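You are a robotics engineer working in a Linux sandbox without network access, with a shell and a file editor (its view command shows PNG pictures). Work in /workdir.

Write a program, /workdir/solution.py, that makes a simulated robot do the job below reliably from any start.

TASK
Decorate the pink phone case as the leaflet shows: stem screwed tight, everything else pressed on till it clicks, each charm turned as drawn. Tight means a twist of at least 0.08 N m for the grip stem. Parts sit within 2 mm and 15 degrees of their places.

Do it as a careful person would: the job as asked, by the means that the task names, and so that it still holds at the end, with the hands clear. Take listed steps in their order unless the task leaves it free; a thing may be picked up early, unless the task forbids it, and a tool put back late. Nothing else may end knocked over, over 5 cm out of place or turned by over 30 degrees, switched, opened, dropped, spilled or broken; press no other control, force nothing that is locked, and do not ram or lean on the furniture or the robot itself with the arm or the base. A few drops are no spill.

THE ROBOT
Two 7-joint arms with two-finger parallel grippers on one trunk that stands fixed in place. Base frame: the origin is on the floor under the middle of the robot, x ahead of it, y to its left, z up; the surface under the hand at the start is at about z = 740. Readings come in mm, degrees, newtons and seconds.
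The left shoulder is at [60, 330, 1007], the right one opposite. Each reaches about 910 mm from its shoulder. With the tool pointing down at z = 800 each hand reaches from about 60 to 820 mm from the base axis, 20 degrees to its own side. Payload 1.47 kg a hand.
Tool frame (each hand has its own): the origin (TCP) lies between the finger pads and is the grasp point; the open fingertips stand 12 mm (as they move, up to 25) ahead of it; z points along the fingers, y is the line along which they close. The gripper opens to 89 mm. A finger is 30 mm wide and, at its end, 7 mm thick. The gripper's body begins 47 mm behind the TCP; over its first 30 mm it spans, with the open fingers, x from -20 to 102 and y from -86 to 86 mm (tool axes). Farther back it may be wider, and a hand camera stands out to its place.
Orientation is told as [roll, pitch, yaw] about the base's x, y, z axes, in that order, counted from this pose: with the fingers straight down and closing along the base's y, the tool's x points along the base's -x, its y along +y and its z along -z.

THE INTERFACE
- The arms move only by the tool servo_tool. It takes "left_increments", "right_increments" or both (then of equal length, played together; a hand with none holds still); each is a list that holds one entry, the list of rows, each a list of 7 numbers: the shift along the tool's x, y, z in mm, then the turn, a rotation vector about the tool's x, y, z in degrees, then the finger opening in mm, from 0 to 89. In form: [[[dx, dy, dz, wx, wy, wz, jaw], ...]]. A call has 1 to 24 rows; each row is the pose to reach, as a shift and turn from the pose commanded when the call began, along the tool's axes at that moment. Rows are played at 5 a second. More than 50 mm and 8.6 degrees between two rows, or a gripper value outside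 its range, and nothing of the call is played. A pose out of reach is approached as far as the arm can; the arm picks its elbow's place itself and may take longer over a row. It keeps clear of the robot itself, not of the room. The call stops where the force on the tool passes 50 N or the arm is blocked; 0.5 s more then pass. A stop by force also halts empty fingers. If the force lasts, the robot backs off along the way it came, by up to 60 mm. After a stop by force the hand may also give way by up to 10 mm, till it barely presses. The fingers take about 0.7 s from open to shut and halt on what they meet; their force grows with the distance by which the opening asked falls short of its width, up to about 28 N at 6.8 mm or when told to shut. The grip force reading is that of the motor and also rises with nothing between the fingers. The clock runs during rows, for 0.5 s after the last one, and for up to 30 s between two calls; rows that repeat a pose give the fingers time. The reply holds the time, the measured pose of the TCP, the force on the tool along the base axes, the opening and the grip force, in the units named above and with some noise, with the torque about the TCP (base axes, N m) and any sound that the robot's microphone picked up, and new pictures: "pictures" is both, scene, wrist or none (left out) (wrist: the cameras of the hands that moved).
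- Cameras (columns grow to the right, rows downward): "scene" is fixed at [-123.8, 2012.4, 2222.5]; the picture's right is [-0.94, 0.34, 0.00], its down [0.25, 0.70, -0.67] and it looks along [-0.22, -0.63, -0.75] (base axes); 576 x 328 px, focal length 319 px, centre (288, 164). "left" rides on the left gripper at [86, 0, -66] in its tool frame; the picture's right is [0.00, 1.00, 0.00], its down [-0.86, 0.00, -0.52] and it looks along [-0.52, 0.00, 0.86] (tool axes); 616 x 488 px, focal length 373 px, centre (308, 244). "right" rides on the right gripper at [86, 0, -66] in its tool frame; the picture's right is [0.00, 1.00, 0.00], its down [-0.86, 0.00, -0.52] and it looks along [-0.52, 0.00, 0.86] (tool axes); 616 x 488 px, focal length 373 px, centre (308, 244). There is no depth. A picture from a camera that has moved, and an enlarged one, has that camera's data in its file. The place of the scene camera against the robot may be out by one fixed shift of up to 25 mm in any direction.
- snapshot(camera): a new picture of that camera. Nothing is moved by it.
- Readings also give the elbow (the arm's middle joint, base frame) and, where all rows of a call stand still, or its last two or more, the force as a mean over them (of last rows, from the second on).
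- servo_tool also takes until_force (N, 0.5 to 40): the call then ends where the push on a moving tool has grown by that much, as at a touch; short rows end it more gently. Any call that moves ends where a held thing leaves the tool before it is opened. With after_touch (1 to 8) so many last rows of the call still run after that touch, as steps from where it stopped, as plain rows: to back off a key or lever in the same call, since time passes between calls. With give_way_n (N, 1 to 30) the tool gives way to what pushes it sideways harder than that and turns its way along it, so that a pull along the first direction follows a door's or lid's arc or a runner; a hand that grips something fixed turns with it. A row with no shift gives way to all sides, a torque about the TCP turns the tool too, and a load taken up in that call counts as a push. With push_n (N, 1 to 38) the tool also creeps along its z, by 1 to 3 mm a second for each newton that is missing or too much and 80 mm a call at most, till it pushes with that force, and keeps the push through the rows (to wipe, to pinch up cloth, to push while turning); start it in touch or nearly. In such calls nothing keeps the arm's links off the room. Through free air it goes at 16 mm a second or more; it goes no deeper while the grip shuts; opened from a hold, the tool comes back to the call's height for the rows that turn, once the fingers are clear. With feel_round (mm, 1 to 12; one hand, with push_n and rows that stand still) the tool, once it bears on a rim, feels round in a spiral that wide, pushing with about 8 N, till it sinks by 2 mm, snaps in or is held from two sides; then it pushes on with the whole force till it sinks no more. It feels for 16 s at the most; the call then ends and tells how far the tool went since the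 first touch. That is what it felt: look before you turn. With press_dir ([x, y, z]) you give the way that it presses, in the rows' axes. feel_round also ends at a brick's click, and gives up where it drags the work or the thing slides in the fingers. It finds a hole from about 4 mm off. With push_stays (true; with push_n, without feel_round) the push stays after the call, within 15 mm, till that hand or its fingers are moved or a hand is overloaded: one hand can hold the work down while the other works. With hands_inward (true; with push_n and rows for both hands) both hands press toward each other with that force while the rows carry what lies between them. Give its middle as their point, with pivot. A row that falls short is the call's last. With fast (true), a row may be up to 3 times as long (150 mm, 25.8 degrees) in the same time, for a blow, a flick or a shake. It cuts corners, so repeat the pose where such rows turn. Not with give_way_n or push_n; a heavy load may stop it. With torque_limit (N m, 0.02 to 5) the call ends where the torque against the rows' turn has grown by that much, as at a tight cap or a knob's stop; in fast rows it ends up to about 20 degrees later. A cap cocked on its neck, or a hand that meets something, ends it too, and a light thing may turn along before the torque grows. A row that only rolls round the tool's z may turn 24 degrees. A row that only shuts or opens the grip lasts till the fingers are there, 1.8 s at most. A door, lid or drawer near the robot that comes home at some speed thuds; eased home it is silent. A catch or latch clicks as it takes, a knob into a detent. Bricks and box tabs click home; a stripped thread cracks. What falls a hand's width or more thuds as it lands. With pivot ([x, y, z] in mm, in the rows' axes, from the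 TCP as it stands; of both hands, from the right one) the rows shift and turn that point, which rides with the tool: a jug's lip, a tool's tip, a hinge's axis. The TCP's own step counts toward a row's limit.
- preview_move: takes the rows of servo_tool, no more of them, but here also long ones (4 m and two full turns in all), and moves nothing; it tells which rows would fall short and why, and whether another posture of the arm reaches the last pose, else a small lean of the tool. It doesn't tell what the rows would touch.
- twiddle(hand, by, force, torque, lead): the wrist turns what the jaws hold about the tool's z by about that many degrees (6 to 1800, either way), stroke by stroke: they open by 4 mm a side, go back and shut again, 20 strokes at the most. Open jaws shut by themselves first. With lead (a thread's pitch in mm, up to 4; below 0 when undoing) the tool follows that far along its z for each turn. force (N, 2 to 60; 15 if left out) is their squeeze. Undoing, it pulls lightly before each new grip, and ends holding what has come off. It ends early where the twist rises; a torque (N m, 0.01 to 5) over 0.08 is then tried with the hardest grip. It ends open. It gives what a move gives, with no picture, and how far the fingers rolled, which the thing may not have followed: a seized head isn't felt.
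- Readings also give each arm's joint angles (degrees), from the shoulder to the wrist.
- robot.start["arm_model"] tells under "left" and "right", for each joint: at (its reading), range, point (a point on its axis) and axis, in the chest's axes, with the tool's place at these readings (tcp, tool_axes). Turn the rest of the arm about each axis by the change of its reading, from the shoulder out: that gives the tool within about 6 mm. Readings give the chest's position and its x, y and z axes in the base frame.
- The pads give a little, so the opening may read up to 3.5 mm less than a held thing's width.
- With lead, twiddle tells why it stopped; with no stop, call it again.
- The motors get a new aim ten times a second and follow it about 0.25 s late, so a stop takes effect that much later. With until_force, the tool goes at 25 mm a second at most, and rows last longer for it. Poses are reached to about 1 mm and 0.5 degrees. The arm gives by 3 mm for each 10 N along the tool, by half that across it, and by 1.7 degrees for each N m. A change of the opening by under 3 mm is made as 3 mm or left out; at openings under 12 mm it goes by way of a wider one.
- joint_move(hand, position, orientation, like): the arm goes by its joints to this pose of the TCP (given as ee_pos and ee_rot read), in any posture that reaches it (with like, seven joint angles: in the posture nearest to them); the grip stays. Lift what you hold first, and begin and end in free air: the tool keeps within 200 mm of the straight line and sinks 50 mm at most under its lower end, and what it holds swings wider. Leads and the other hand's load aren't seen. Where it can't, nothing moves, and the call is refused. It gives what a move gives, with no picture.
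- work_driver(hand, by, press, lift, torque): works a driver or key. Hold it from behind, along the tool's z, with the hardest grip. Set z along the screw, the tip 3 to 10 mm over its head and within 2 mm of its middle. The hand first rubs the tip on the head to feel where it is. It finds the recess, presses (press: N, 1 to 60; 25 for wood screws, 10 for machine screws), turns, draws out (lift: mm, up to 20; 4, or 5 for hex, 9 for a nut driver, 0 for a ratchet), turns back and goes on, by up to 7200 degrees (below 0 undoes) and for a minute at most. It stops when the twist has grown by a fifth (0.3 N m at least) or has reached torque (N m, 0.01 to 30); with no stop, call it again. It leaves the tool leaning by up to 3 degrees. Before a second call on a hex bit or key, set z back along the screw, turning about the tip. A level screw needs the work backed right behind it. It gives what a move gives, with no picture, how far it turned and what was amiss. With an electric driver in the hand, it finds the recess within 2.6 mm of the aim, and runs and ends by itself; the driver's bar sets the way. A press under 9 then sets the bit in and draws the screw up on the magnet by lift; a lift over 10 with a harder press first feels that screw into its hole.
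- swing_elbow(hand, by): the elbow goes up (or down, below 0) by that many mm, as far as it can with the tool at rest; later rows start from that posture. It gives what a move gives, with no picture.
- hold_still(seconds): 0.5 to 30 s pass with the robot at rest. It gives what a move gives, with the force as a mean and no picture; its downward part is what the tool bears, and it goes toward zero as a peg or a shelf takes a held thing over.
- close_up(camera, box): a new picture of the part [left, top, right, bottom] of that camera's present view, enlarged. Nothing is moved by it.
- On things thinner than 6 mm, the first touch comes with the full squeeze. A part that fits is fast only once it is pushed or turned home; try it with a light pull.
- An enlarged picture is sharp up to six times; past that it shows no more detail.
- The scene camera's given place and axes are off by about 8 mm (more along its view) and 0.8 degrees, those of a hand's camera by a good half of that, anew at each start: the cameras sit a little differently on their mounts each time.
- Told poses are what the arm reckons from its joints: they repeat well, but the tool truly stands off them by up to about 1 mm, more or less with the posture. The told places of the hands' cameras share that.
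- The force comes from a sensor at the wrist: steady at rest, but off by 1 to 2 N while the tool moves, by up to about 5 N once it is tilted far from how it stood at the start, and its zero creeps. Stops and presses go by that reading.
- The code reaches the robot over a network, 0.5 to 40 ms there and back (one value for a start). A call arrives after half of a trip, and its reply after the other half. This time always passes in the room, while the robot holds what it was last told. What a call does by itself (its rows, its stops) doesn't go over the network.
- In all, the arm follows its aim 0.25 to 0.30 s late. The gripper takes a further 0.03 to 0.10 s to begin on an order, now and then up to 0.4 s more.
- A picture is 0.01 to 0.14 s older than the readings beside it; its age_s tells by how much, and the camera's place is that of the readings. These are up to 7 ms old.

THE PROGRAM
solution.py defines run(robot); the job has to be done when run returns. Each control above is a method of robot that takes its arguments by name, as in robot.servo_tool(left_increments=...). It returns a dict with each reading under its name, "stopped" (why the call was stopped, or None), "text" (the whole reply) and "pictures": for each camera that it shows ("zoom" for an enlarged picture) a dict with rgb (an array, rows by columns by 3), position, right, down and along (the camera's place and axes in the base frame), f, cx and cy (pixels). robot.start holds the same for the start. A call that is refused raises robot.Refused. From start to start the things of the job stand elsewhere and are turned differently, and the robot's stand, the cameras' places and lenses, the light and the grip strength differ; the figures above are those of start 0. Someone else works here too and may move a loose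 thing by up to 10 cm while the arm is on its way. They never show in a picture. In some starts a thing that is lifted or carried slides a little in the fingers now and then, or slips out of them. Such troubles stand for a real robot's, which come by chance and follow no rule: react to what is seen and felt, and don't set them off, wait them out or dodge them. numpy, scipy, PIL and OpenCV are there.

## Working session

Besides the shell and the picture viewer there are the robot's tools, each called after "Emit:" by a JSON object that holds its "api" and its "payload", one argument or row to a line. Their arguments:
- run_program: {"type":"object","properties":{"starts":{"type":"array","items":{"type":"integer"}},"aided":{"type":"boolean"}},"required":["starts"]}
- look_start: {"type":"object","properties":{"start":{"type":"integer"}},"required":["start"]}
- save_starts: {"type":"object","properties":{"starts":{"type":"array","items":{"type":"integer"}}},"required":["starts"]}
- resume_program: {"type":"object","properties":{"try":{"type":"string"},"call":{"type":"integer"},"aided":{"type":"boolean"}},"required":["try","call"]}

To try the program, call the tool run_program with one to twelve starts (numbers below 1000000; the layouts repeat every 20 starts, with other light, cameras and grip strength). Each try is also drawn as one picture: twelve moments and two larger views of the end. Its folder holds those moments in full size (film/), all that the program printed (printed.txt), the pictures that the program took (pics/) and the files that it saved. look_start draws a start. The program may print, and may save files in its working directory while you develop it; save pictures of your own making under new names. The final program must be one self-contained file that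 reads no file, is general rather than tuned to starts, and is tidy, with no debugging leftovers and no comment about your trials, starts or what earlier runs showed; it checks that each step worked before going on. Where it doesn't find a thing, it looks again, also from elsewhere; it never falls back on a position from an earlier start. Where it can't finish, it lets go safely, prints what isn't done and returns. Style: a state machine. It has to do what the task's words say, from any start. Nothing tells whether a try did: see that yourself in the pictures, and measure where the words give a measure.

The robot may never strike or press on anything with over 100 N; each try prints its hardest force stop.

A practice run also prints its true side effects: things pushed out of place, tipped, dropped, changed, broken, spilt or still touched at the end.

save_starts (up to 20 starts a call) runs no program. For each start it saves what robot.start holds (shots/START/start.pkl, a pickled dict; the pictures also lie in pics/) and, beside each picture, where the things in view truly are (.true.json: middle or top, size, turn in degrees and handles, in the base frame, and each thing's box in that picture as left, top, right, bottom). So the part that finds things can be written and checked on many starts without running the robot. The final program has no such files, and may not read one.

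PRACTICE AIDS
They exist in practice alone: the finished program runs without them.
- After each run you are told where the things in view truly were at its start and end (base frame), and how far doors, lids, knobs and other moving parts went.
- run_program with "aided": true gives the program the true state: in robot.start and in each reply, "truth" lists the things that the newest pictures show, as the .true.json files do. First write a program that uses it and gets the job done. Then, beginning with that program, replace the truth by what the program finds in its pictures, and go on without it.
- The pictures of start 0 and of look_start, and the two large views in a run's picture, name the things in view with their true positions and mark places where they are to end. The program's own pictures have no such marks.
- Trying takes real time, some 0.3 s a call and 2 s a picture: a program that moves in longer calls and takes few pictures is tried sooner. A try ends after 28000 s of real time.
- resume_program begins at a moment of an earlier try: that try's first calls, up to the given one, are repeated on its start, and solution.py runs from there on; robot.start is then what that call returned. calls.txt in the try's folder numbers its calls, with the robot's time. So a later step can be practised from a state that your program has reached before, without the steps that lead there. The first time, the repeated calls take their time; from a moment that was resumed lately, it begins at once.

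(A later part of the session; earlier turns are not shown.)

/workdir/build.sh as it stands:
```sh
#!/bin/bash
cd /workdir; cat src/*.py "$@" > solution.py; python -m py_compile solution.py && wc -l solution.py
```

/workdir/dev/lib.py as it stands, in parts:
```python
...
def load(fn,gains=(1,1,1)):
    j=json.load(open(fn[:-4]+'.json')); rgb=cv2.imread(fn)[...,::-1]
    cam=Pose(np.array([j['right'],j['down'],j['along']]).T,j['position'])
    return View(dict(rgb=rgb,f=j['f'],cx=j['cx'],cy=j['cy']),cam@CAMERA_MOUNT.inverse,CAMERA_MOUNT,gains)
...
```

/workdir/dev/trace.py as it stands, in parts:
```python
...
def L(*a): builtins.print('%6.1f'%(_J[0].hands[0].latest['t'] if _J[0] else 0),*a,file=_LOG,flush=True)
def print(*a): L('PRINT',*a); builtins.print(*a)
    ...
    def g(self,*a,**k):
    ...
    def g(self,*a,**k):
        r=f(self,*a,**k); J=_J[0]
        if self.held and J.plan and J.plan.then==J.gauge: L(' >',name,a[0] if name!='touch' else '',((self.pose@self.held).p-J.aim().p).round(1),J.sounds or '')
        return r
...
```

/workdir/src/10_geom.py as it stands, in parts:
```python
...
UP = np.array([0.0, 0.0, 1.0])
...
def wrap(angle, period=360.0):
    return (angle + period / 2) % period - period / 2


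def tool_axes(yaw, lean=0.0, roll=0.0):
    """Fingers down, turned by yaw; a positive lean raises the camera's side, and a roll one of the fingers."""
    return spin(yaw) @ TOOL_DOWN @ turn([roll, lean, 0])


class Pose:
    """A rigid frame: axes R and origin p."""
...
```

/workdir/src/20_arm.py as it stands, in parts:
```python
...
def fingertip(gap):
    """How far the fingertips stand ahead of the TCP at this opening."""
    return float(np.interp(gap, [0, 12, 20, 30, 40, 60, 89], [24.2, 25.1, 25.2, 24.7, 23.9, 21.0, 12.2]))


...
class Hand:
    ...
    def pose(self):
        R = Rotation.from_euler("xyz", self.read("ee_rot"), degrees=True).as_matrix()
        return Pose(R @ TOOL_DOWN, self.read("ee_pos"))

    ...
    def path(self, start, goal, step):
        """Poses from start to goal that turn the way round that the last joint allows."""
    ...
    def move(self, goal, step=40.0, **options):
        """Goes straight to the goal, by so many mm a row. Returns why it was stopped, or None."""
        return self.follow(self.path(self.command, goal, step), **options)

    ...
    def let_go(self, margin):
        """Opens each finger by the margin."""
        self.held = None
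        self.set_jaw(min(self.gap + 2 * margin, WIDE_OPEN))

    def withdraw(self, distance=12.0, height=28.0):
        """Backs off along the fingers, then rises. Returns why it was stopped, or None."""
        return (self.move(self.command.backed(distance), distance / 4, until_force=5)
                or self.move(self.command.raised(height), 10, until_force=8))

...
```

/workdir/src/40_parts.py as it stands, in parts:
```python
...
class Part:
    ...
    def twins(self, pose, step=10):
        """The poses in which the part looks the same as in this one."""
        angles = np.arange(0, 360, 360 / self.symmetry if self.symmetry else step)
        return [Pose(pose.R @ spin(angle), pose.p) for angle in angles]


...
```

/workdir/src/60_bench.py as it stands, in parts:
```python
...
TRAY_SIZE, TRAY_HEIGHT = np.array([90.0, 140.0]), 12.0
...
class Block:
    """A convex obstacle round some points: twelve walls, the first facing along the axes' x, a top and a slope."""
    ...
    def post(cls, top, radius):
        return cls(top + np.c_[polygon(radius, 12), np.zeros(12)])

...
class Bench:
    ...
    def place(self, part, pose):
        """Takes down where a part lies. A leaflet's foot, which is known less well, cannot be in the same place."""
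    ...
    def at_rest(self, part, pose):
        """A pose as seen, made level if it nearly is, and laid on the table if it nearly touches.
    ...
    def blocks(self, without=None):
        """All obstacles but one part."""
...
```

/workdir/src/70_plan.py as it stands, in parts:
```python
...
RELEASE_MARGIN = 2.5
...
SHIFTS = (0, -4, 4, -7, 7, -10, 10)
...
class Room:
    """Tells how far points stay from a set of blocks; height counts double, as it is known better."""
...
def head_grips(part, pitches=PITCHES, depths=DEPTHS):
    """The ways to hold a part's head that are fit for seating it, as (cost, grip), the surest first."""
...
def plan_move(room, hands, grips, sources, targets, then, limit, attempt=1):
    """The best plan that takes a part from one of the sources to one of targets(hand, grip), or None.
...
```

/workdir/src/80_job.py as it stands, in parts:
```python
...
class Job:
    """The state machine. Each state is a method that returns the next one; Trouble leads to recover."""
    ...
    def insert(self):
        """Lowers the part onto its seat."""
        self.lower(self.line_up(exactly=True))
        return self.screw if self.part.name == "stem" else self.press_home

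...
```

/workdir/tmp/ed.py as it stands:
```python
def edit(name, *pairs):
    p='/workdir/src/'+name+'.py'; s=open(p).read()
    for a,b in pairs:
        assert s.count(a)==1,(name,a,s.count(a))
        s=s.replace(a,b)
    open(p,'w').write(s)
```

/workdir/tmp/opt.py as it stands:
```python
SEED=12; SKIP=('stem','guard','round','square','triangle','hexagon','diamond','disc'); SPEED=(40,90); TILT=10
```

```bash
cd /workdir && cat dev/side.py && python - <<'E'
import json,glob
for f in sorted(glob.glob('/workdir/shots/*/pics/000_*.true.json')):
    t=json.load(open(f)); t=t['things'] if isinstance(t,dict) else t
    for x in t:
        if 'oval' in x['name']: print(x); raise SystemExit
E
python - <<'E'
import sys; sys.path.insert(0,'/workdir/tmp')
from ed import edit
edit('60_bench',
("""        blocks += [Block.post(place + 9 * UP, 11) for place in self.spares]
""","""        blocks += [Block.post([*place[:2], self.table + SPARE_HEIGHT], SPARE_RADIUS) for place in self.spares]
"""),
("""LEAFLET_DEPTH, LEAFLET_HEIGHT, LEAFLET_EDGE_HEIGHT = 185.0, 265.0, 5.0
""","""SPARE_RADIUS, SPARE_HEIGHT = 13.0, TRAY_HEIGHT + 8.5
LEAFLET_DEPTH, LEAFLET_HEIGHT, LEAFLET_EDGE_HEIGHT = 185.0, 265.0, 5.0
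"""))
edit('70_plan',
("""                choices += [(cost + outcome + 0.01 * math.hypot(*put) + 0.015 * shift ** 2 + 15 * (abs(shift) > 12),
                             R, width, (middle[0] - shift, middle[1], tip - fingertip(width)), put)
                            for put, outcome in zip(puts, outcomes) for shift in (*SHIFTS, -12, 12, -16, 16)
                            if wedge < 1 and (put is pick or outcome < outcomes[0] - 1)]
""","""                shifts = [(shift, 0.015 * shift ** 2 + 15 * (abs(shift) + askew > 12))
                          for shift in (*SHIFTS, -12, 12, -16, 16)]
                choices += [(cost + outcome + 0.01 * math.hypot(*put) + risk,
                             R, width, (middle[0] - shift, middle[1], tip - fingertip(width)), put)
                            for put, outcome in zip(puts, outcomes) for shift, risk in shifts
                            if wedge < 1 and (put is pick or outcome < outcomes[0] - 1)]
"""))
E
python tmp/r12.py | head -14
```

```text
# ---- dev: lay every part on its side once
_decide=Job.decide; _laid=set()
def decide(self):
    part=self.part
    if part in _laid or part.name in SKIP: return _decide(self)
    _laid.add(part); pose=self.bench.poses[part]; pose=Pose(swing(pose.R[:,2],UP)@pose.R,pose.p)
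    name,part.name=part.name,'x'; grips=list(head_grips(part,(-26,-23),(1.5,0.8,0,-0.8))); part.name=name
    for c,g in grips: g.stance=(50,0)
    self.plan=plan_move(Room(self.bench.blocks(without=part)),self.hands,grips,part.twins(pose,5),lambda h,g:[q.raised(4) for q in self.rests(h,g)],self.set_down,30)
    L('PRINT','x: LAY' if self.plan else 'x: NOLAY')
    return self.pick if self.plan else _decide(self)
Job.decide=decide
{'name': 'oval charm', 'centre': [473.0, 170.0, 754.0], 'size': [13.0, 21.0, 12.0], 'yaw': -65.0, 'tilt': 0, 'foot_top_z': [748.0, 760.0], 'box': [330, 167, 347, 191]}
11.6 +4.4 off axis 1 lean 0 shift 0 w 7.9 askew 0.0 | on pad: mid 0.0 w 7.9 askew 0.0 (0, 45)
11.6 +0.0 off axis 1 lean 0 shift 0 w 7.8 askew 0.0 | on pad: mid 0.0 w 7.8 askew 0.0 (0, 45)
11.8 +4.4 off axis 1 lean 0 shift -4 w 7.9 askew 0.0 | on pad: mid -4.0 w 7.9 askew 0.0 (0, 45)
11.8 +4.4 off axis 1 lean 0 shift 4 w 7.9 askew 0.0 | on pad: mid 4.0 w 7.9 askew 0.0 (0, 45)
11.8 +0.0 off axis 1 lean 0 shift -4 w 7.8 askew 0.0 | on pad: mid -4.0 w 7.8 askew 0.0 (0, 45)
11.8 +0.0 off axis 1 lean 0 shift 4 w 7.8 askew 0.0 | on pad: mid 4.0 w 7.8 askew 0.0 (0, 45)
12.3 +4.4 off axis 1 lean 0 shift -7 w 7.9 askew 0.0 | on pad: mid -7.0 w 7.9 askew 0.0 (0, 45)
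12.3 +4.4 off axis 1 lean 0 shift 7 w 7.9 askew 0.0 | on pad: mid 7.0 w 7.9 askew 0.0 (0, 45)
12.3 +0.0 off axis 1 lean 0 shift -7 w 7.8 askew 0.0 | on pad: mid -7.0 w 7.8 askew 0.0 (0, 45)
12.3 +0.0 off axis 1 lean 0 shift 7 w 7.8 askew 0.0 | on pad: mid 7.0 w 7.8 askew 0.0 (0, 45)
13.1 +4.4 off axis 1 lean 0 shift -10 w 7.9 askew 0.0 | on pad: mid -10.0 w 7.9 askew 0.0 (0, 45)
13.1 +4.4 off axis 1 lean 0 shift 10 w 7.9 askew 0.0 | on pad: mid 10.0 w 7.9 askew 0.0 (0, 45)
13.1 +0.0 off axis 1 lean 0 shift -10 w 7.8 askew 0.0 | on pad: mid -10.0 w 7.8 askew 0.0 (0, 45)
13.1 +0.0 off axis 1 lean 0 shift 10 w 7.8 askew 0.0 | on pad: mid 10.0 w 7.8 askew 0.0 (0, 45)
```

```bash
cd /workdir && cat > dev/crowd.py <<'E'

# ---- dev: lay every charm close beside a spare once
_decide=Job.decide; _laid=set(); _RNG=[None]; _Y={}
def watch(tag):
    for n in('oval charm','pentagon charm'):
        if n in _T:
            y=(_T[n]['yaw'],_T[n]['tilt'])
            if n in _Y and (abs(wrap(y[0]-_Y[n][0]))>3 or abs(y[1]-_Y[n][1])>3): L('PRINT','x: SPARE',tag,n[:4],'%.0f T%.0f'%(wrap(y[0]-_Y[n][0]),y[1]))
            _Y[n]=y
def choose(self):
    self.part=next((p for p in self.parts if p not in self.bench.seated and p.name not in('stem','guard','disc')),None)
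    self.tries,self.firm=0,False; self.sounds.clear()
    return self.find if self.part else self.finish
Job.choose=choose
_just=[False]
def lay(self):
    hand=self.hand; tool=self.plan.target@hand.held.inverse
    hand.move(tool,5,until_force=4)
    self.bench.spots[self.part]=[(hand.pose@hand.held)(self.part.shape.middle)]
    hand.let_go(RELEASE_MARGIN); hand.withdraw(); _just[0]=True
    return self.find
Job.lay=lay
def decide(self):
    part=self.part; watch('by-lay' if _just[0] else 'BY-PROGRAM'); _just[0]=False
    if _RNG[0] is None: _RNG[0]=np.random.default_rng(int(abs(self.robot.start['pictures']['left']['rgb'].astype(int).sum()))%100000+SEED)
    rng=_RNG[0]
    if part in _laid: return _decide(self)
    _laid.add(part); pose=self.bench.at_rest(part,self.bench.poses[part]); c=self.bench.case.p
    spare=min((c+(11,-150,0),c+(-15,200,0)),key=lambda p:np.linalg.norm(p-pose.p)); spare[2]=752
    side=rng.random()<SIDE
    grips=list(head_grips(part,(-26,-23),(1.5,0.8,0,-0.8))) if side else list(head_grips(part))
    inward=90 if spare[1]<c[1] else -90
    self.plan=None
    for k in range(6):
        a=math.radians(-inward+rng.uniform(-100,100)) if spare[1]<c[1] else math.radians(inward+rng.uniform(-100,100))
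        spot=spare+rng.uniform(18,22)*np.array([math.cos(a),math.sin(a),0]); yaw0=rng.uniform(0,360)
        def T(h,g):
            Rs=[tool_axes(yaw0+y,50 if side else g.stance[0])@g.tool.R.T for y in(0,120,240)]
            return [Pose(R,spot-(R@part.shape.middle)*[1,1,0]+(z-(part.shape.corners@R[2]).min())*UP) for R in Rs for z in(2+2*k,)]
        self.plan=plan_move(Room(self.bench.blocks(without=part)),self.hands,grips,part.twins(pose,5),T,self.lay,30)
        if self.plan: break
    L('PRINT','x: LAY%s%d'%('s' if side else 'u',k) if self.plan else 'x: NOLAY')
    return self.pick if self.plan else _decide(self)
_d2=decide
def decide(self):
    r=_d2(self)
    if self.part in _laid and r!=self.accept and self.plan and self.plan.then!=self.lay:
        d=min(np.linalg.norm((self.bench.poses[self.part](self.part.shape.middle)-self.bench.case.p-o)[:2]) for o in((11,-150,0),(-15,200,0)))
        if d<40: L('PRINT','x: d%.0f'%d)
    return r
Job.decide=decide
_fin=Job.finish
def finish(self): watch('BY-PROGRAM'); return _fin(self)
Job.finish=finish
E
echo "SEED=1; SIDE=0.6" > tmp/opt.py; ./build.sh dev/trace.py dev/crowd.py tmp/opt.py
```

```text
1911 solution.py
```

Emit:
{"api": "run_program", "payload": {
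  "starts": [300,301,307,311,313,317],
  "aided": true
}}

```text
start 300: the program ran to its end; ended at 854 s after 530 calls; force stops 1, the hardest at 50 N; side effects: none; picture: runs/056_start300/film.png
truly, at the start (base frame, mm): star charm middle [499.0, 120.0, 754.0], turned -70.0 degrees; round charm middle [548.0, 120.0, 754.0], turned -90.0 degrees; triangle charm middle [525.0, -231.0, 754.0], turned -115.0 degrees; square charm middle [448.0, 120.0, 754.0], turned -60.0 degrees; heart charm middle [460.0, -225.0, 758.0], turned -121.0 degrees; diamond charm middle [548.0, -180.0, 754.0], turned -120.0 degrees; hexagon charm middle [553.0, 157.0, 758.0], turned -30.0 degrees; camera guard middle [676.0, 164.0, 744.0], turned -61.0 degrees; grip stem middle [448.0, -180.0, 759.0], turned -90.0 degrees; grip disc middle [419.0, -109.0, 745.0], turned -169.0 degrees; pentagon charm middle [499.0, -180.0, 754.0], turned -65.0 degrees; oval charm middle [473.0, 170.0, 754.0], turned -65.0 degrees; charm case middle [488.0, -30.0, 762.0], turned -90.0 degrees; leaflet middle [793.0, -119.0, 873.0], turned -100.0 degrees
truly, at the end (base frame, mm): round charm middle [521.0, -52.0, 771.0], turned 89.0 degrees; triangle charm middle [453.0, -4.0, 771.0], turned 30.0 degrees; square charm middle [454.0, -56.0, 771.0], turned 0.0 degrees; heart charm middle [436.0, -31.0, 771.0], turned -90.0 degrees; diamond charm middle [418.0, -6.0, 771.0], turned -91.0 degrees; hexagon charm middle [418.0, -56.0, 771.0], turned -150.0 degrees; camera guard middle [676.0, 164.0, 744.0], turned -61.0 degrees; grip stem middle [448.0, -180.0, 759.0], turned -90.0 degrees; grip disc middle [419.0, -109.0, 745.0], turned -169.0 degrees; purple lead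 middle [388.0, 465.0, 742.0]; oval charm middle [472.0, 170.0, 754.0], turned -64.0 degrees; pentagon charm middle [499.0, -180.0, 754.0], turned -65.0 degrees; pocket power bank middle [623.0, 495.0, 771.0], turned -90.0 degrees; pocket power bank middle [623.0, 550.0, 771.0], turned -90.0 degrees; pocket power bank middle [623.0, 605.0, 771.0], turned -90.0 degrees
hexagon: it slipped out of the fingers
Not done: stem, guard, disc

start 301: the program ran to its end; ended at 814 s after 528 calls; force stops 0; side effects: none; picture: runs/056_start301/film.png
truly, at the start (base frame, mm): star charm middle [549.0, 220.0, 754.0], turned -70.0 degrees; round charm middle [609.0, 277.0, 758.0], turned 142.0 degrees; triangle charm middle [575.0, -131.0, 754.0], turned -115.0 degrees; square charm middle [498.0, 220.0, 754.0], turned -60.0 degrees; heart charm middle [523.0, -130.0, 754.0], turned -50.0 degrees; diamond charm middle [612.0, -124.0, 758.0], turned 3.0 degrees; hexagon charm middle [573.0, 270.0, 754.0], turned -75.0 degrees; camera guard middle [436.0, -44.0, 744.0], turned 133.0 degrees; grip stem middle [498.0, -80.0, 759.0], turned -90.0 degrees; grip disc middle [566.0, -199.0, 745.0], turned -154.0 degrees; oval charm middle [523.0, 270.0, 754.0], turned -65.0 degrees; pentagon charm middle [549.0, -80.0, 754.0], turned -65.0 degrees; charm case middle [538.0, 70.0, 762.0], turned -90.0 degrees
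truly, at the end (base frame, mm): star charm middle [604.0, 49.0, 771.0], turned -90.0 degrees; round charm middle [571.0, 49.0, 771.0], turned -49.0 degrees; triangle charm middle [507.0, 95.0, 771.0], turned -90.0 degrees; square charm middle [504.0, 45.0, 771.0], turned 180.0 degrees; heart charm middle [486.0, 70.0, 771.0], turned -90.0 degrees; diamond charm middle [468.0, 95.0, 771.0], turned 92.0 degrees; hexagon charm middle [468.0, 45.0, 771.0], turned -150.0 degrees; camera guard middle [436.0, -44.0, 744.0], turned 133.0 degrees; grip stem middle [498.0, -80.0, 759.0], turned -90.0 degrees; purple lead middle [438.0, 565.0, 742.0]; oval charm middle [524.0, 271.0, 754.0], turned -67.0 degrees
hexagon: stopped in row 8 (left hand): the held thing left the tool; the commanded pose is now the measured one
Not done: stem, guard, disc

start 307: the program ran to its end; ended at 750 s after 480 calls; force stops 0; side effects: none; picture: runs/056_start307/film.png
truly, at the start (base frame, mm): star charm middle [505.0, 232.0, 758.0], turned 107.0 degrees; round charm middle [548.0, 220.0, 754.0], turned -90.0 degrees; triangle charm middle [509.0, -125.0, 758.0], turned 12.0 degrees; square charm middle [448.0, 220.0, 754.0], turned -60.0 degrees; heart charm middle [473.0, -130.0, 754.0], turned -50.0 degrees; diamond charm middle [548.0, -80.0, 754.0], turned -120.0 degrees; hexagon charm middle [523.0, 270.0, 754.0], turned -75.0 degrees; camera guard middle [338.0, 57.0, 744.0], turned -76.0 degrees; grip stem middle [448.0, -80.0, 759.0], turned -90.0 degrees; grip disc middle [341.0, -66.0, 745.0], turned -142.0 degrees; oval charm middle [473.0, 270.0, 754.0], turned -65.0 degrees; charm case middle [488.0, 70.0, 762.0], turned -90.0 degrees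; leaflet middle [720.0, 151.0, 873.0], turned -95.0 degrees; pentagon charm middle [499.0, -80.0, 754.0], turned -65.0 degrees
truly, at the end (base frame, mm): star charm middle [554.0, 50.0, 771.0], turned -18.0 degrees; round charm middle [522.0, 49.0, 771.0], turned 27.0 degrees; triangle charm middle [457.0, 94.0, 771.0], turned -89.0 degrees; square charm middle [455.0, 44.0, 771.0], turned 89.0 degrees; heart charm middle [436.0, 69.0, 771.0], turned -89.0 degrees; diamond charm middle [418.0, 94.0, 771.0], turned -91.0 degrees; hexagon charm middle [419.0, 44.0, 771.0], turned 31.0 degrees; camera guard middle [338.0, 57.0, 744.0], turned -76.0 degrees; grip stem middle [448.0, -80.0, 759.0], turned -90.0 degrees; grip disc middle [341.0, -66.0, 745.0], turned -142.0 degrees; pocket power bank middle [623.0, 595.0, 771.0], turned -90.0 degrees; charm case middle [487.0, 70.0, 762.0], turned -90.0 degrees; pentagon charm middle [499.0, -80.0, 754.0], turned -65.0 degrees
heart: it is no longer where it was
Not done: stem, guard, disc

start 311: the program ran to its end; ended at 940 s after 571 calls; force stops 0; side effects: none; picture: runs/056_start311/film.png
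truly, at the start (base frame, mm): star charm middle [499.0, 170.0, 754.0], turned -70.0 degrees; round charm middle [548.0, 170.0, 754.0], turned -90.0 degrees; triangle charm middle [558.0, -172.0, 758.0], turned -40.0 degrees; square charm middle [443.0, 183.0, 758.0], turned -59.0 degrees; heart charm middle [492.0, -175.0, 758.0], turned -11.0 degrees; diamond charm middle [548.0, -130.0, 754.0], turned -120.0 degrees; hexagon charm middle [523.0, 220.0, 754.0], turned -75.0 degrees; camera guard middle [353.0, 76.0, 744.0], turned -111.0 degrees; grip stem middle [448.0, -130.0, 759.0], turned -90.0 degrees; grip disc middle [308.0, -40.0, 745.0], turned -132.0 degrees; oval charm middle [473.0, 220.0, 754.0], turned -65.0 degrees; charm case middle [488.0, 20.0, 762.0], turned -90.0 degrees; small purple plug middle [507.0, 491.0, 744.0], turned -90.0 degrees; pentagon charm middle [499.0, -130.0, 754.0], turned -65.0 degrees; purple lead middle [388.0, 515.0, 742.0]; leaflet middle [739.0, -36.0, 873.0], turned -105.0 degrees
truly, at the end (base frame, mm): star charm middle [554.0, -3.0, 771.0], turned -161.0 degrees; round charm middle [521.0, -2.0, 771.0], turned -107.0 degrees; triangle charm middle [453.0, 47.0, 771.0], turned 30.0 degrees; square charm middle [454.0, -5.0, 771.0], turned 90.0 degrees; heart charm middle [436.0, 20.0, 771.0], turned -91.0 degrees; diamond charm middle [419.0, 45.0, 771.0], turned -91.0 degrees; hexagon charm middle [418.0, -5.0, 771.0], turned -89.0 degrees; camera guard middle [353.0, 76.0, 744.0], turned -111.0 degrees; grip disc middle [308.0, -40.0, 745.0], turned -132.0 degrees; oval charm middle [473.0, 221.0, 754.0], turned -65.0 degrees; pocket power bank middle [623.0, 545.0, 771.0], turned -90.0 degrees; pocket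 power bank middle [623.0, 600.0, 771.0], turned -90.0 degrees
triangle: stopped in row 20 (right hand): the held thing left the tool; the commanded pose is now the measured one
diamond: the fingers did not close on it as planned
Not done: stem, guard, disc

start 313: the program ran to its end; ended at 886 s after 548 calls; force stops 0; side effects: none; picture: runs/056_start313/film.png
truly, at the start (base frame, mm): star charm middle [499.0, 120.0, 754.0], turned -70.0 degrees; round charm middle [548.0, 120.0, 754.0], turned -90.0 degrees; triangle charm middle [525.0, -231.0, 754.0], turned -115.0 degrees; square charm middle [448.0, 120.0, 754.0], turned -60.0 degrees; heart charm middle [491.0, -223.0, 758.0], turned 15.0 degrees; diamond charm middle [548.0, -180.0, 754.0], turned -120.0 degrees; hexagon charm middle [523.0, 170.0, 754.0], turned -75.0 degrees; camera guard middle [324.0, 14.0, 744.0], turned 106.0 degrees; grip stem middle [448.0, -180.0, 759.0], turned -90.0 degrees; grip disc middle [411.0, -266.0, 745.0], turned -118.0 degrees; oval charm middle [473.0, 170.0, 754.0], turned -65.0 degrees; charm case middle [488.0, -30.0, 762.0], turned -90.0 degrees; pentagon charm middle [499.0, -180.0, 754.0], turned -65.0 degrees; leaflet middle [766.0, 98.0, 873.0], turned -71.0 degrees
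truly, at the end (base frame, mm): triangle charm middle [453.0, -2.0, 771.0], turned 29.0 degrees; square charm middle [454.0, -54.0, 771.0], turned -90.0 degrees; heart charm middle [436.0, -29.0, 771.0], turned -90.0 degrees; diamond charm middle [418.0, -4.0, 771.0], turned -91.0 degrees; hexagon charm middle [418.0, -54.0, 771.0], turned -30.0 degrees; camera guard middle [324.0, 14.0, 744.0], turned 106.0 degrees; grip stem middle [448.0, -180.0, 759.0], turned -90.0 degrees; grip disc middle [411.0, -266.0, 745.0], turned -118.0 degrees; oval charm middle [474.0, 170.0, 754.0], turned -65.0 degrees; pentagon charm middle [499.0, -179.0, 754.0], turned -65.0 degrees; pocket power bank middle [623.0, 605.0, 771.0], turned -90.0 degrees
star: it is no longer where it was
Not done: stem, guard, disc

start 317: the program ran to its end; ended at 806 s after 497 calls; force stops 0; side effects: none; picture: runs/056_start317/film.png
truly, at the start (base frame, mm): star charm middle [549.0, 120.0, 754.0], turned -70.0 degrees; round charm middle [598.0, 120.0, 754.0], turned -90.0 degrees; triangle charm middle [600.0, -218.0, 758.0], turned -94.0 degrees; square charm middle [505.0, 128.0, 758.0], turned 148.0 degrees; heart charm middle [523.0, -230.0, 754.0], turned -50.0 degrees; diamond charm middle [598.0, -180.0, 754.0], turned -120.0 degrees; hexagon charm middle [573.0, 170.0, 754.0], turned -75.0 degrees; camera guard middle [525.0, 250.0, 744.0], turned -71.0 degrees; grip stem middle [498.0, -180.0, 759.0], turned -90.0 degrees; grip disc middle [414.0, -46.0, 745.0], turned -103.0 degrees; pentagon charm middle [549.0, -180.0, 754.0], turned -65.0 degrees; charm case middle [538.0, -30.0, 762.0], turned -90.0 degrees; oval charm middle [523.0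, 170.0, 754.0], turned -65.0 degrees
truly, at the end (base frame, mm): star charm middle [604.0, -50.0, 771.0], turned -18.0 degrees; round charm middle [571.0, -51.0, 771.0], turned -106.0 degrees; triangle charm middle [507.0, -6.0, 771.0], turned -90.0 degrees; heart charm middle [486.0, -31.0, 771.0], turned -90.0 degrees; diamond charm middle [468.0, -6.0, 771.0], turned -90.0 degrees; camera guard middle [525.0, 250.0, 744.0], turned -71.0 degrees; purple lead middle [438.0, 465.0, 742.0]; pentagon charm middle [549.0, -180.0, 754.0], turned -65.0 degrees; pocket power bank middle [673.0, 495.0, 771.0], turned -90.0 degrees; pocket power bank middle [673.0, 550.0, 771.0], turned -90.0 degrees
triangle: the fingers did not close on it as planned
hexagon: the fingers did not close on it as planned
Not done: stem, guard, disc
```

```bash
cd /workdir && python dev/sum.py 056 | sed 's/!!//g' | awk '/^#####/{print;next} {printf "%s%s", ($2==p?" |":"\n")(($2==p)?"":$0), ($2==p? substr($0,index($0,":")+1):""); p=$2} END{print ""}' | cut -c1-330
```

```text
##### 056_start300
 |
43.1 round: T0 LAYs3 | T90 l(set_,94,90,-0) d26 SET_DOWN | T29 r(gaug,0,0,-7) =>z771 y89 T0
186.3 star: T0 NOLAY l(gaug,-90,0,0) =>z771 y-90 T0
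235.2 heart: T3 LAYu0 | T30 r(set_,-90,45,-12) d19 SET_DOWN | T31 l(gaug,0,0,7) =>z771 y-91 T0
355.9 square: T1 LAYs3 | T179 l(hand,75,180,-0) d36 HAND_OVER =>z771 y0 T0
458.7 triangle: T1 LAYu0 | T0 r(gaug,90,10,-7) d23 =>z771 y30 T0
532.0 hexagon: T0 LAYs0 | T89 l(set_,-151,90,0) d22 SET_DOWN it slipped out of the fingers RECOVER | T29 r(gaug,90,5,10) =>z771 y-150 T0
677.3 diamond: T0 LAYs4 | T90 r(set_,-145,90,9) d26 SET_DOWN | T179 l(hand,120,180,0) HAND_OVER =>z771 y-91 T0 FINISH stem, guard, disc##### 056_start301


43.1 round: T0 LAYu0 | T0 l(gaug,0,16,5) d21 =>z771 y-49 T0
122.8 star: T0 NOLAY l(gaug,-90,0,0) =>z771 y-90 T0
166.8 heart: T0 LAYs1 | T39 r(set_,133,11,1) d18 SET_DOWN | T1 l(gaug,90,0,0) =>z771 y-90 T0
282.3 square: T1 LAYu0 | T36 r(gaug,0,0,10) d17 =>z771 y180 T0
351.7 triangle: T1 SPARE BY-PROGRAM oval -4 T0 LAYs3 | T90 r(set_,-30,90,-14) d26 SET_DOWN | T41 r(set_,-60,41,-10) SET_DOWN | T5 l(gaug,90,0,-4) =>z771 y-90 T0
500.1 hexagon: T1 LAYs2 | T179 l(hand,0,180,0) stopped in row 8 (left hand): the held thing left the tool; the commanded pose is now the measured one RECOVER | T26 l(gaug,90,5,10) =>z771 y-150 T0
592.7 diamond: T0 LAYs0 | T91 l(set_,-34,91,7) d25 SET_DOWN | T89 l(set_,145,90,-1) SET_DOWN | T89 l(set_,-35,89,2) SET_DOWN | T39 l(gaug,36,30,-11) =>z771 y92 T0 FINISH stem, guard, disc##### 056_start307


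43.6 round: T0 LAYs4 | T38 l(gaug,0,5,7) d12 =>z771 y26 T0
137.0 star: T0 LAYu0 | T27 l(gaug,-90,5,4) d17 =>z771 y-18 T0
200.6 heart: T0 LAYu0 | T30 r(set_,114,36,-13) d21 SET_DOWN | T31 r(gaug,180,0,-7) it is no longer where it was RECOVER | T31 r(set_,179,31,-6) SET_DOWN | T31 r(gaug,180,0,-7) =>z771 y-90 T0
413.5 square: T1 LAYu0 | T33 l(gaug,0,5,4) d17 =>z771 y89 T0
485.0 triangle: T1 LAYu0 | T1 r(gaug,90,23,-8) d15 =>z771 y-89 T0
560.4 hexagon: T1 LAYs3 | T89 l(set_,-90,90,-0) d26 SET_DOWN | T29 l(gaug,90,0,10) =>z771 y30 T0
668.8 diamond: T2 LAYu0 | T37 r(gaug,-36,5,10) d24 =>z771 y-91 T0 FINISH stem, guard, disc##### 056_start311


44.2 round: T0 NOLAY l(gaug,0,0,0) =>z771 y-107 T0
105.0 star: T0 LAYu0 | T27 l(gaug,-90,5,-4) d20 =>z771 y-161 T0
178.3 heart: T2 LAYs1 | T39 r(set_,134,39,-16) d18 SET_DOWN | T31 l(gaug,0,0,7) =>z771 y-91 T0
307.6 square: T1 LAYs1 | T89 l(set_,90,75,-5) d22 SET_DOWN | T33 l(gaug,0,0,7) =>z771 y90 T0
438.6 triangle: T2 LAYs4 | T90 r(set_,-30,90,-2) d16 stopped in row 20 (right hand): the held thing left the tool; the commanded pose is now the measured one RECOVER | T89 r(set_,-90,90,-0) SET_DOWN | T39 l(set_,-180,39,-13) SET_DOWN | T5 l(gaug,90,0,4) =>z771 y30 T0
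678.0 hexagon: T1 LAYu0 | T0 l(gaug,90,0,-10) d22 =>z771 y-89 T0
750.5 diamond: T1 LAYs5 | T90 l(set_,-145,90,2) d38 the fingers did not close on it as planned RECOVER | T90 l(set_,34,90,-1) d38 SET_DOWN | T37 r(gaug,-36,5,-10) =>z771 y-91 T0 FINISH stem, guard, disc##### 056_start313


44.3 round: T0 LAYs4 | T38 l(gaug,0,0,-7) d15 =>z771 y78 T0
147.7 star: T0 LAYu0 | T0 l(set_,-180,0,12) d21 SET_DOWN | T0 r(gaug,90,0,-0) it is no longer where it was RECOVER | T27 l(gaug,-90,5,-4) =>z771 y-18 T0
295.9 heart: T0 LAYu0 | T30 r(set_,-137,23,1) d20 SET_DOWN | T30 r(gaug,0,0,7) =>z771 y-90 T0
408.1 square: T1 LAYu0 | T1 l(gaug,0,5,-10) d21 =>z771 y-90 T0
478.7 triangle: T0 LAYs3 | T41 r(set_,-1,56,20) d14 SET_DOWN | T40 l(set_,179,41,-13) SET_DOWN | T1 l(gaug,90,0,-4) =>z771 y30 T0
646.0 hexagon: T1 LAYs4 | T89 l(set_,-150,90,0) d25 SET_DOWN | T30 l(gaug,90,5,-10) =>z771 y-30 T0
766.8 diamond: T0 LAYu0 | T1 r(set_,140,28,6) d22 SET_DOWN | T1 l(gaug,-36,0,0) =>z771 y-91 T0 FINISH stem, guard, disc##### 056_start317


47.8 round: T0 NOLAY l(gaug,0,0,0) =>z771 y-107 T0
106.7 star: T0 LAYu0 | T26 l(set_,108,12,14) d19 SET_DOWN | T27 l(gaug,-90,5,4) =>z771 y-19 T0
212.7 heart: T0 LAYu0 | T89 l(set_,133,75,11) d25 SET_DOWN | T40 l(set_,134,40,-8) SET_DOWN | T31 r(gaug,0,0,7) =>z771 y-90 T0
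366.9 square: T1 LAYs1 | T89 l(set_,180,75,-1) d23 SET_DOWN | T30 r(gaug,0,0,7) =>z771 y-90 T0
510.3 triangle: T0 LAYu0 the fingers did not close on it as planned RECOVER | T0 r(gaug,90,0,-4) =>z771 y-90 T0
582.9 hexagon: T0 LAYs3 | T89 l(set_,-150,90,0) d23 SET_DOWN | T28 l(gaug,90,0,10) the fingers did not close on it as planned RECOVER | T27 r(gaug,90,0,-10) =>z771 y-150 T0
724.9 diamond: T2 LAYu0 | T0 r(gaug,-36,16,-8) d20 =>z771 y-90 T0 FINISH stem, guard, disc
```

```bash
cd /workdir; grep -n -B9 -A4 -iE 'force.*(50|pass)' runs/056_start300/trace.txt | cut -c1-260 | head -50; for s in 311 317; do echo == $s; grep -B9 'did not close' runs/056_start$s/trace.txt | cut -c1-220; done
```

```text
451- 570.6 == decide hexagon
452- 570.6  plan left (set_,-151,90,0) w 7.8 pick [355. 162.   1.] put [383.  57.   1.] cpu 1.5
453- 570.6 PRINT x: d22
454- 570.6 == pick hexagon
455- 576.2    #363 l [453.5 156.1 817.7] w162 E7 F [ 0.2  0.2 -0.2] gap 15.5
456- 576.2  fit see_source [455.8  160.02 759.5 ] tilt 90.0 yaw -40.6 score 57 out 0.93 amiss 0.00 err [ 1.5  0.5 -0.5] T90
457- 578.2    #365 l [453.4 157.4 787.7] w162 E10 F [0.5 0.1 0. ] gap 15.5
458- 579.2    #366 l [453.5 157.3 788. ] w162 E10 F [0.3 0.3 0. ] gap 15.5
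459- 580.2    #367 l [453.3 157.2 787.3] w162 E10 F [ 0.4  0.6 -0.3] gap 15.5
460: 580.9    #368 l [453.2 157.2 787.4] w162 E10 F [ 0.1  0.3 -0.8] gap 8.0 stops so far: 1, the hardest at 50 N stopped in row 1 (left hand): the force on the tool passed its limit at 50 N (the readings are from after the stop); the commanded pose is now the
461- 580.9 == carry hexagon
462- 582.3    #369 l [453.9 157.4 799.9] w163 E8 F [ 0.4  0.4 -0.4] gap 0.0 stops so far: 1, the hardest at 50 N
463- 587.7    #370 l [340.   44.8 817.9] w93 E20 F [0.  0.8 0.6] gap 0.0 stops so far: 1, the hardest at 50 N
464- 591.0    #371 l [293.9   0.6 782.2] w56 E69 F [-0.5  1.   0.6] gap 0.0 stops so far: 1, the hardest at 50 N
== 311
 799.0 == pick diamond
 804.0    #487 r [ 339.3 -399.9 1020.1] w237 E-9 F [-0.6  0.5  0.8] gap 88.8
 804.8    #488 r [ 340.3 -400.3 1020.3] w237 E-5 F [-0.7  0.6  0.9] gap 88.8
 809.6    #489 l [ 523.1 -121.7  811.7] w75 E56 F [ 0.8 -0.1  0.2] gap 15.6
 809.6  fit see_source [ 539.75 -120.67  756.8 ] tilt 90.9 yaw 11.9 score 45 out 0.93 amiss 0.00 err [ 2.3  1.2 -1.2] T90
 811.7    #491 l [ 533.2 -118.   782.6] w75 E57 F [ 0.9 -0.2  0.7] gap 15.6
 812.7    #492 l [ 533.3 -117.9  782.7] w74 E57 F [ 1.  -0.4  1. ] gap 15.6
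 813.6    #493 l [ 533.3 -118.   782.7] w74 E57 F [ 1.1 -0.5  1. ] gap 15.6
 815.0    #494 l [ 534.3 -118.6  782.8] w74 E57 F [ 0.9 -0.2  0.3] gap 11.5
 815.0 PRINT diamond: the fingers did not close on it as planned
== 317
 513.5    #315 r [ 527.7 -228.2  841.7] w237 E-29 F [ 0.1 -0.6  0.1] gap 88.8
 515.3    #317 r [ 630.3 -284.3  841.4] w243 E-48 F [ 0.  -1.  -0.4] gap 88.8
 515.3  fit inspect [ 597.2  -218.43  755.84] tilt 0.3 yaw 25.7 score 126 out 0.93 amiss 0.00 err [-0.1 -0.6 -0.2] T0
 515.3 PRINT x: LAYu0
 515.3 == pick triangle
 521.7    #319 r [ 600.  -218.7  816.3] w74 E6 F [-0.1 -0.5  0.2] gap 24.8
 521.7  fit see_source [ 597.26 -218.15  755.84] tilt 0.1 yaw -94.0 score 36 out 0.92 amiss 0.00 err [-0.  -0.3 -0.2] T0
 523.8    #321 r [ 599.8 -218.6  786.1] w74 E7 F [ 0.1 -0.6  0. ] gap 24.8
 525.4    #322 r [ 600.4 -218.   788.3] w75 E6 F [-1.5  0.1  4.5] gap 0.0
 525.4 PRINT triangle: the fingers did not close on it as planned
--
 658.8  fit inspect [389.23  51.47 743.4 ] tilt 28.2 yaw 27.1 score 96 out 0.90 amiss 0.02 err [-0.2  0.7 -0.9] T29
 658.8 == decide hexagon
 658.8  plan left (gaug,90,0,10) w 15.9 pick [407. 167.   1.] put [484. 255.   1.] cpu 1.0
 658.8 == pick hexagon
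 662.5    #402 l [375.8  35.1 801.5] w166 E20 F [-0.4  0.5  0.1] gap 23.6
 662.5  fit see_source [389.27  50.14 744.73] tilt 28.2 yaw 93.7 score 22 out 0.85 amiss 0.05 err [-0.2 -0.7  0.4] T29
 664.6    #404 l [382.3  46.8 774.7] w167 E23 F [-0.2  0.5  0.1] gap 23.6
 665.5    #405 l [382.2  46.6 774.9] w167 E23 F [-0.1  0.4  0. ] gap 23.6
 666.9    #406 l [382.3  46.4 775.2] w167 E23 F [-0.4  0.4  0.3] gap 0.0
 666.9 PRINT hexagon: the fingers did not close on it as planned
```

```bash
cd /workdir && for f in runs/0{28,29,30,31,33,34,35,36,37,38,39,4?,5?}_start*/trace.txt; do [ -f $f ] && grep -H -B2 'passed its limit' $f | sed 's/the readings are from.*//; s/stops so far.*the hardest/H/; s/runs\///; s/trace.txt//' | cut -c1-170; done 2>/dev/null | tail -60; ls runs/*/trace.txt | wc -l
```

```text
028_start14/-1098.3    #634 r [389.7  11.8 798.5] w260 E-60 F [ 0.4  0.3 -0.1] gap 15.2
028_start14/-1100.4    #636 r [400.5   8.  771.5] w258 E-69 F [ 0.8 -0.1 -0.5] gap 15.2
028_start14/:1101.3    #637 r [402.6  11.5 778.1] w258 E-67 F [ 0.5 -0.4  0.3] gap 0.0 H at 50 N stopped in row 2 (right hand): the force on the tool passed its limit at 
--
028_start14/-1289.2    #758 l [437.1  -5.9 768.1] w121 E31 F [ 0.1  0.2 -1. ] gap 22.4 H at 50 N
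028_start14/-1290.1    #759 l [435.8  -6.6 767.9] w122 E32 F [ 0.1  0.4 -1. ] gap 22.4 H at 50 N
028_start14/:1291.1    #760 l [435.1  -7.  770.6] w122 E31 F [ 0.   1.  -2.4] gap 0.0 heard: thud H at 50 N stopped in row 1 (left hand): the force on the tool passed its
049_start207/- 125.5    #71 l [482.6  69.2 800.2] w139 E120 F [ 0.2  0.2 -0.1] gap 38.0 fingers rolled: 360.0 strokes: 4
049_start207/- 126.3    #72 l [482.7  69.6 800. ] w139 E115 F [ 0.1  0.4 -0.2] gap 38.0
049_start207/: 146.1    #73 l [482.5  68.1 804.6] w161 E82 F [2.2 1.2 2.5] gap 13.5 H at 50 N stopped: the force on the tool passed its limit at 50 N (
052_start222/- 335.5    #197 l [617.5 198.9 776.8] w200 E18 F [-0.5  0.2 -0.5] gap 11.1
052_start222/- 337.4    #198 l [617.6 198.6 773.3] w200 E19 F [-0.9  0.1  0.2] gap 11.1 stopped in row 7 (left hand): UF
052_start222/: 338.6    #199 l [618.9 197.8 775.6] w200 E19 F [-1.2  0.4  0.1] gap 0.0 H at 50 N stopped in row 3 (left hand): the force on the tool passed its limit at 5
056_start300/- 579.2    #366 l [453.5 157.3 788. ] w162 E10 F [0.3 0.3 0. ] gap 15.5
056_start300/- 580.2    #367 l [453.3 157.2 787.3] w162 E10 F [ 0.4  0.6 -0.3] gap 15.5
056_start300/: 580.9    #368 l [453.2 157.2 787.4] w162 E10 F [ 0.1  0.3 -0.8] gap 8.0 H at 50 N stopped in row 1 (left hand): the force on the tool passed its limit at 5
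157
```

```bash
cd /workdir && ./build.sh && awk 'length>120' solution.py | wc -l && diff <(cat bak/src_054/*.py) solution.py; cp -r src bak/src_057; md5sum solution.py
```

```text
1787 solution.py
0
837a838
> SPARE_RADIUS, SPARE_HEIGHT = 13.0, TRAY_HEIGHT + 8.5
1035c1036
<         blocks += [Block.post(place + 9 * UP, 11) for place in self.spares]
---
>         blocks += [Block.post([*place[:2], self.table + SPARE_HEIGHT], SPARE_RADIUS) for place in self.spares]
1142c1143,1145
<                 choices += [(cost + outcome + 0.01 * math.hypot(*put) + 0.015 * shift ** 2 + 15 * (abs(shift) > 12),
---
>                 shifts = [(shift, 0.015 * shift ** 2 + 15 * (abs(shift) + askew > 12))
>                           for shift in (*SHIFTS, -12, 12, -16, 16)]
>                 choices += [(cost + outcome + 0.01 * math.hypot(*put) + risk,
1144c1147
<                             for put, outcome in zip(puts, outcomes) for shift in (*SHIFTS, -12, 12, -16, 16)
---
>                             for put, outcome in zip(puts, outcomes) for shift, risk in shifts
63117c1b9428aa3ba7006c1cf34a920b  solution.py
```

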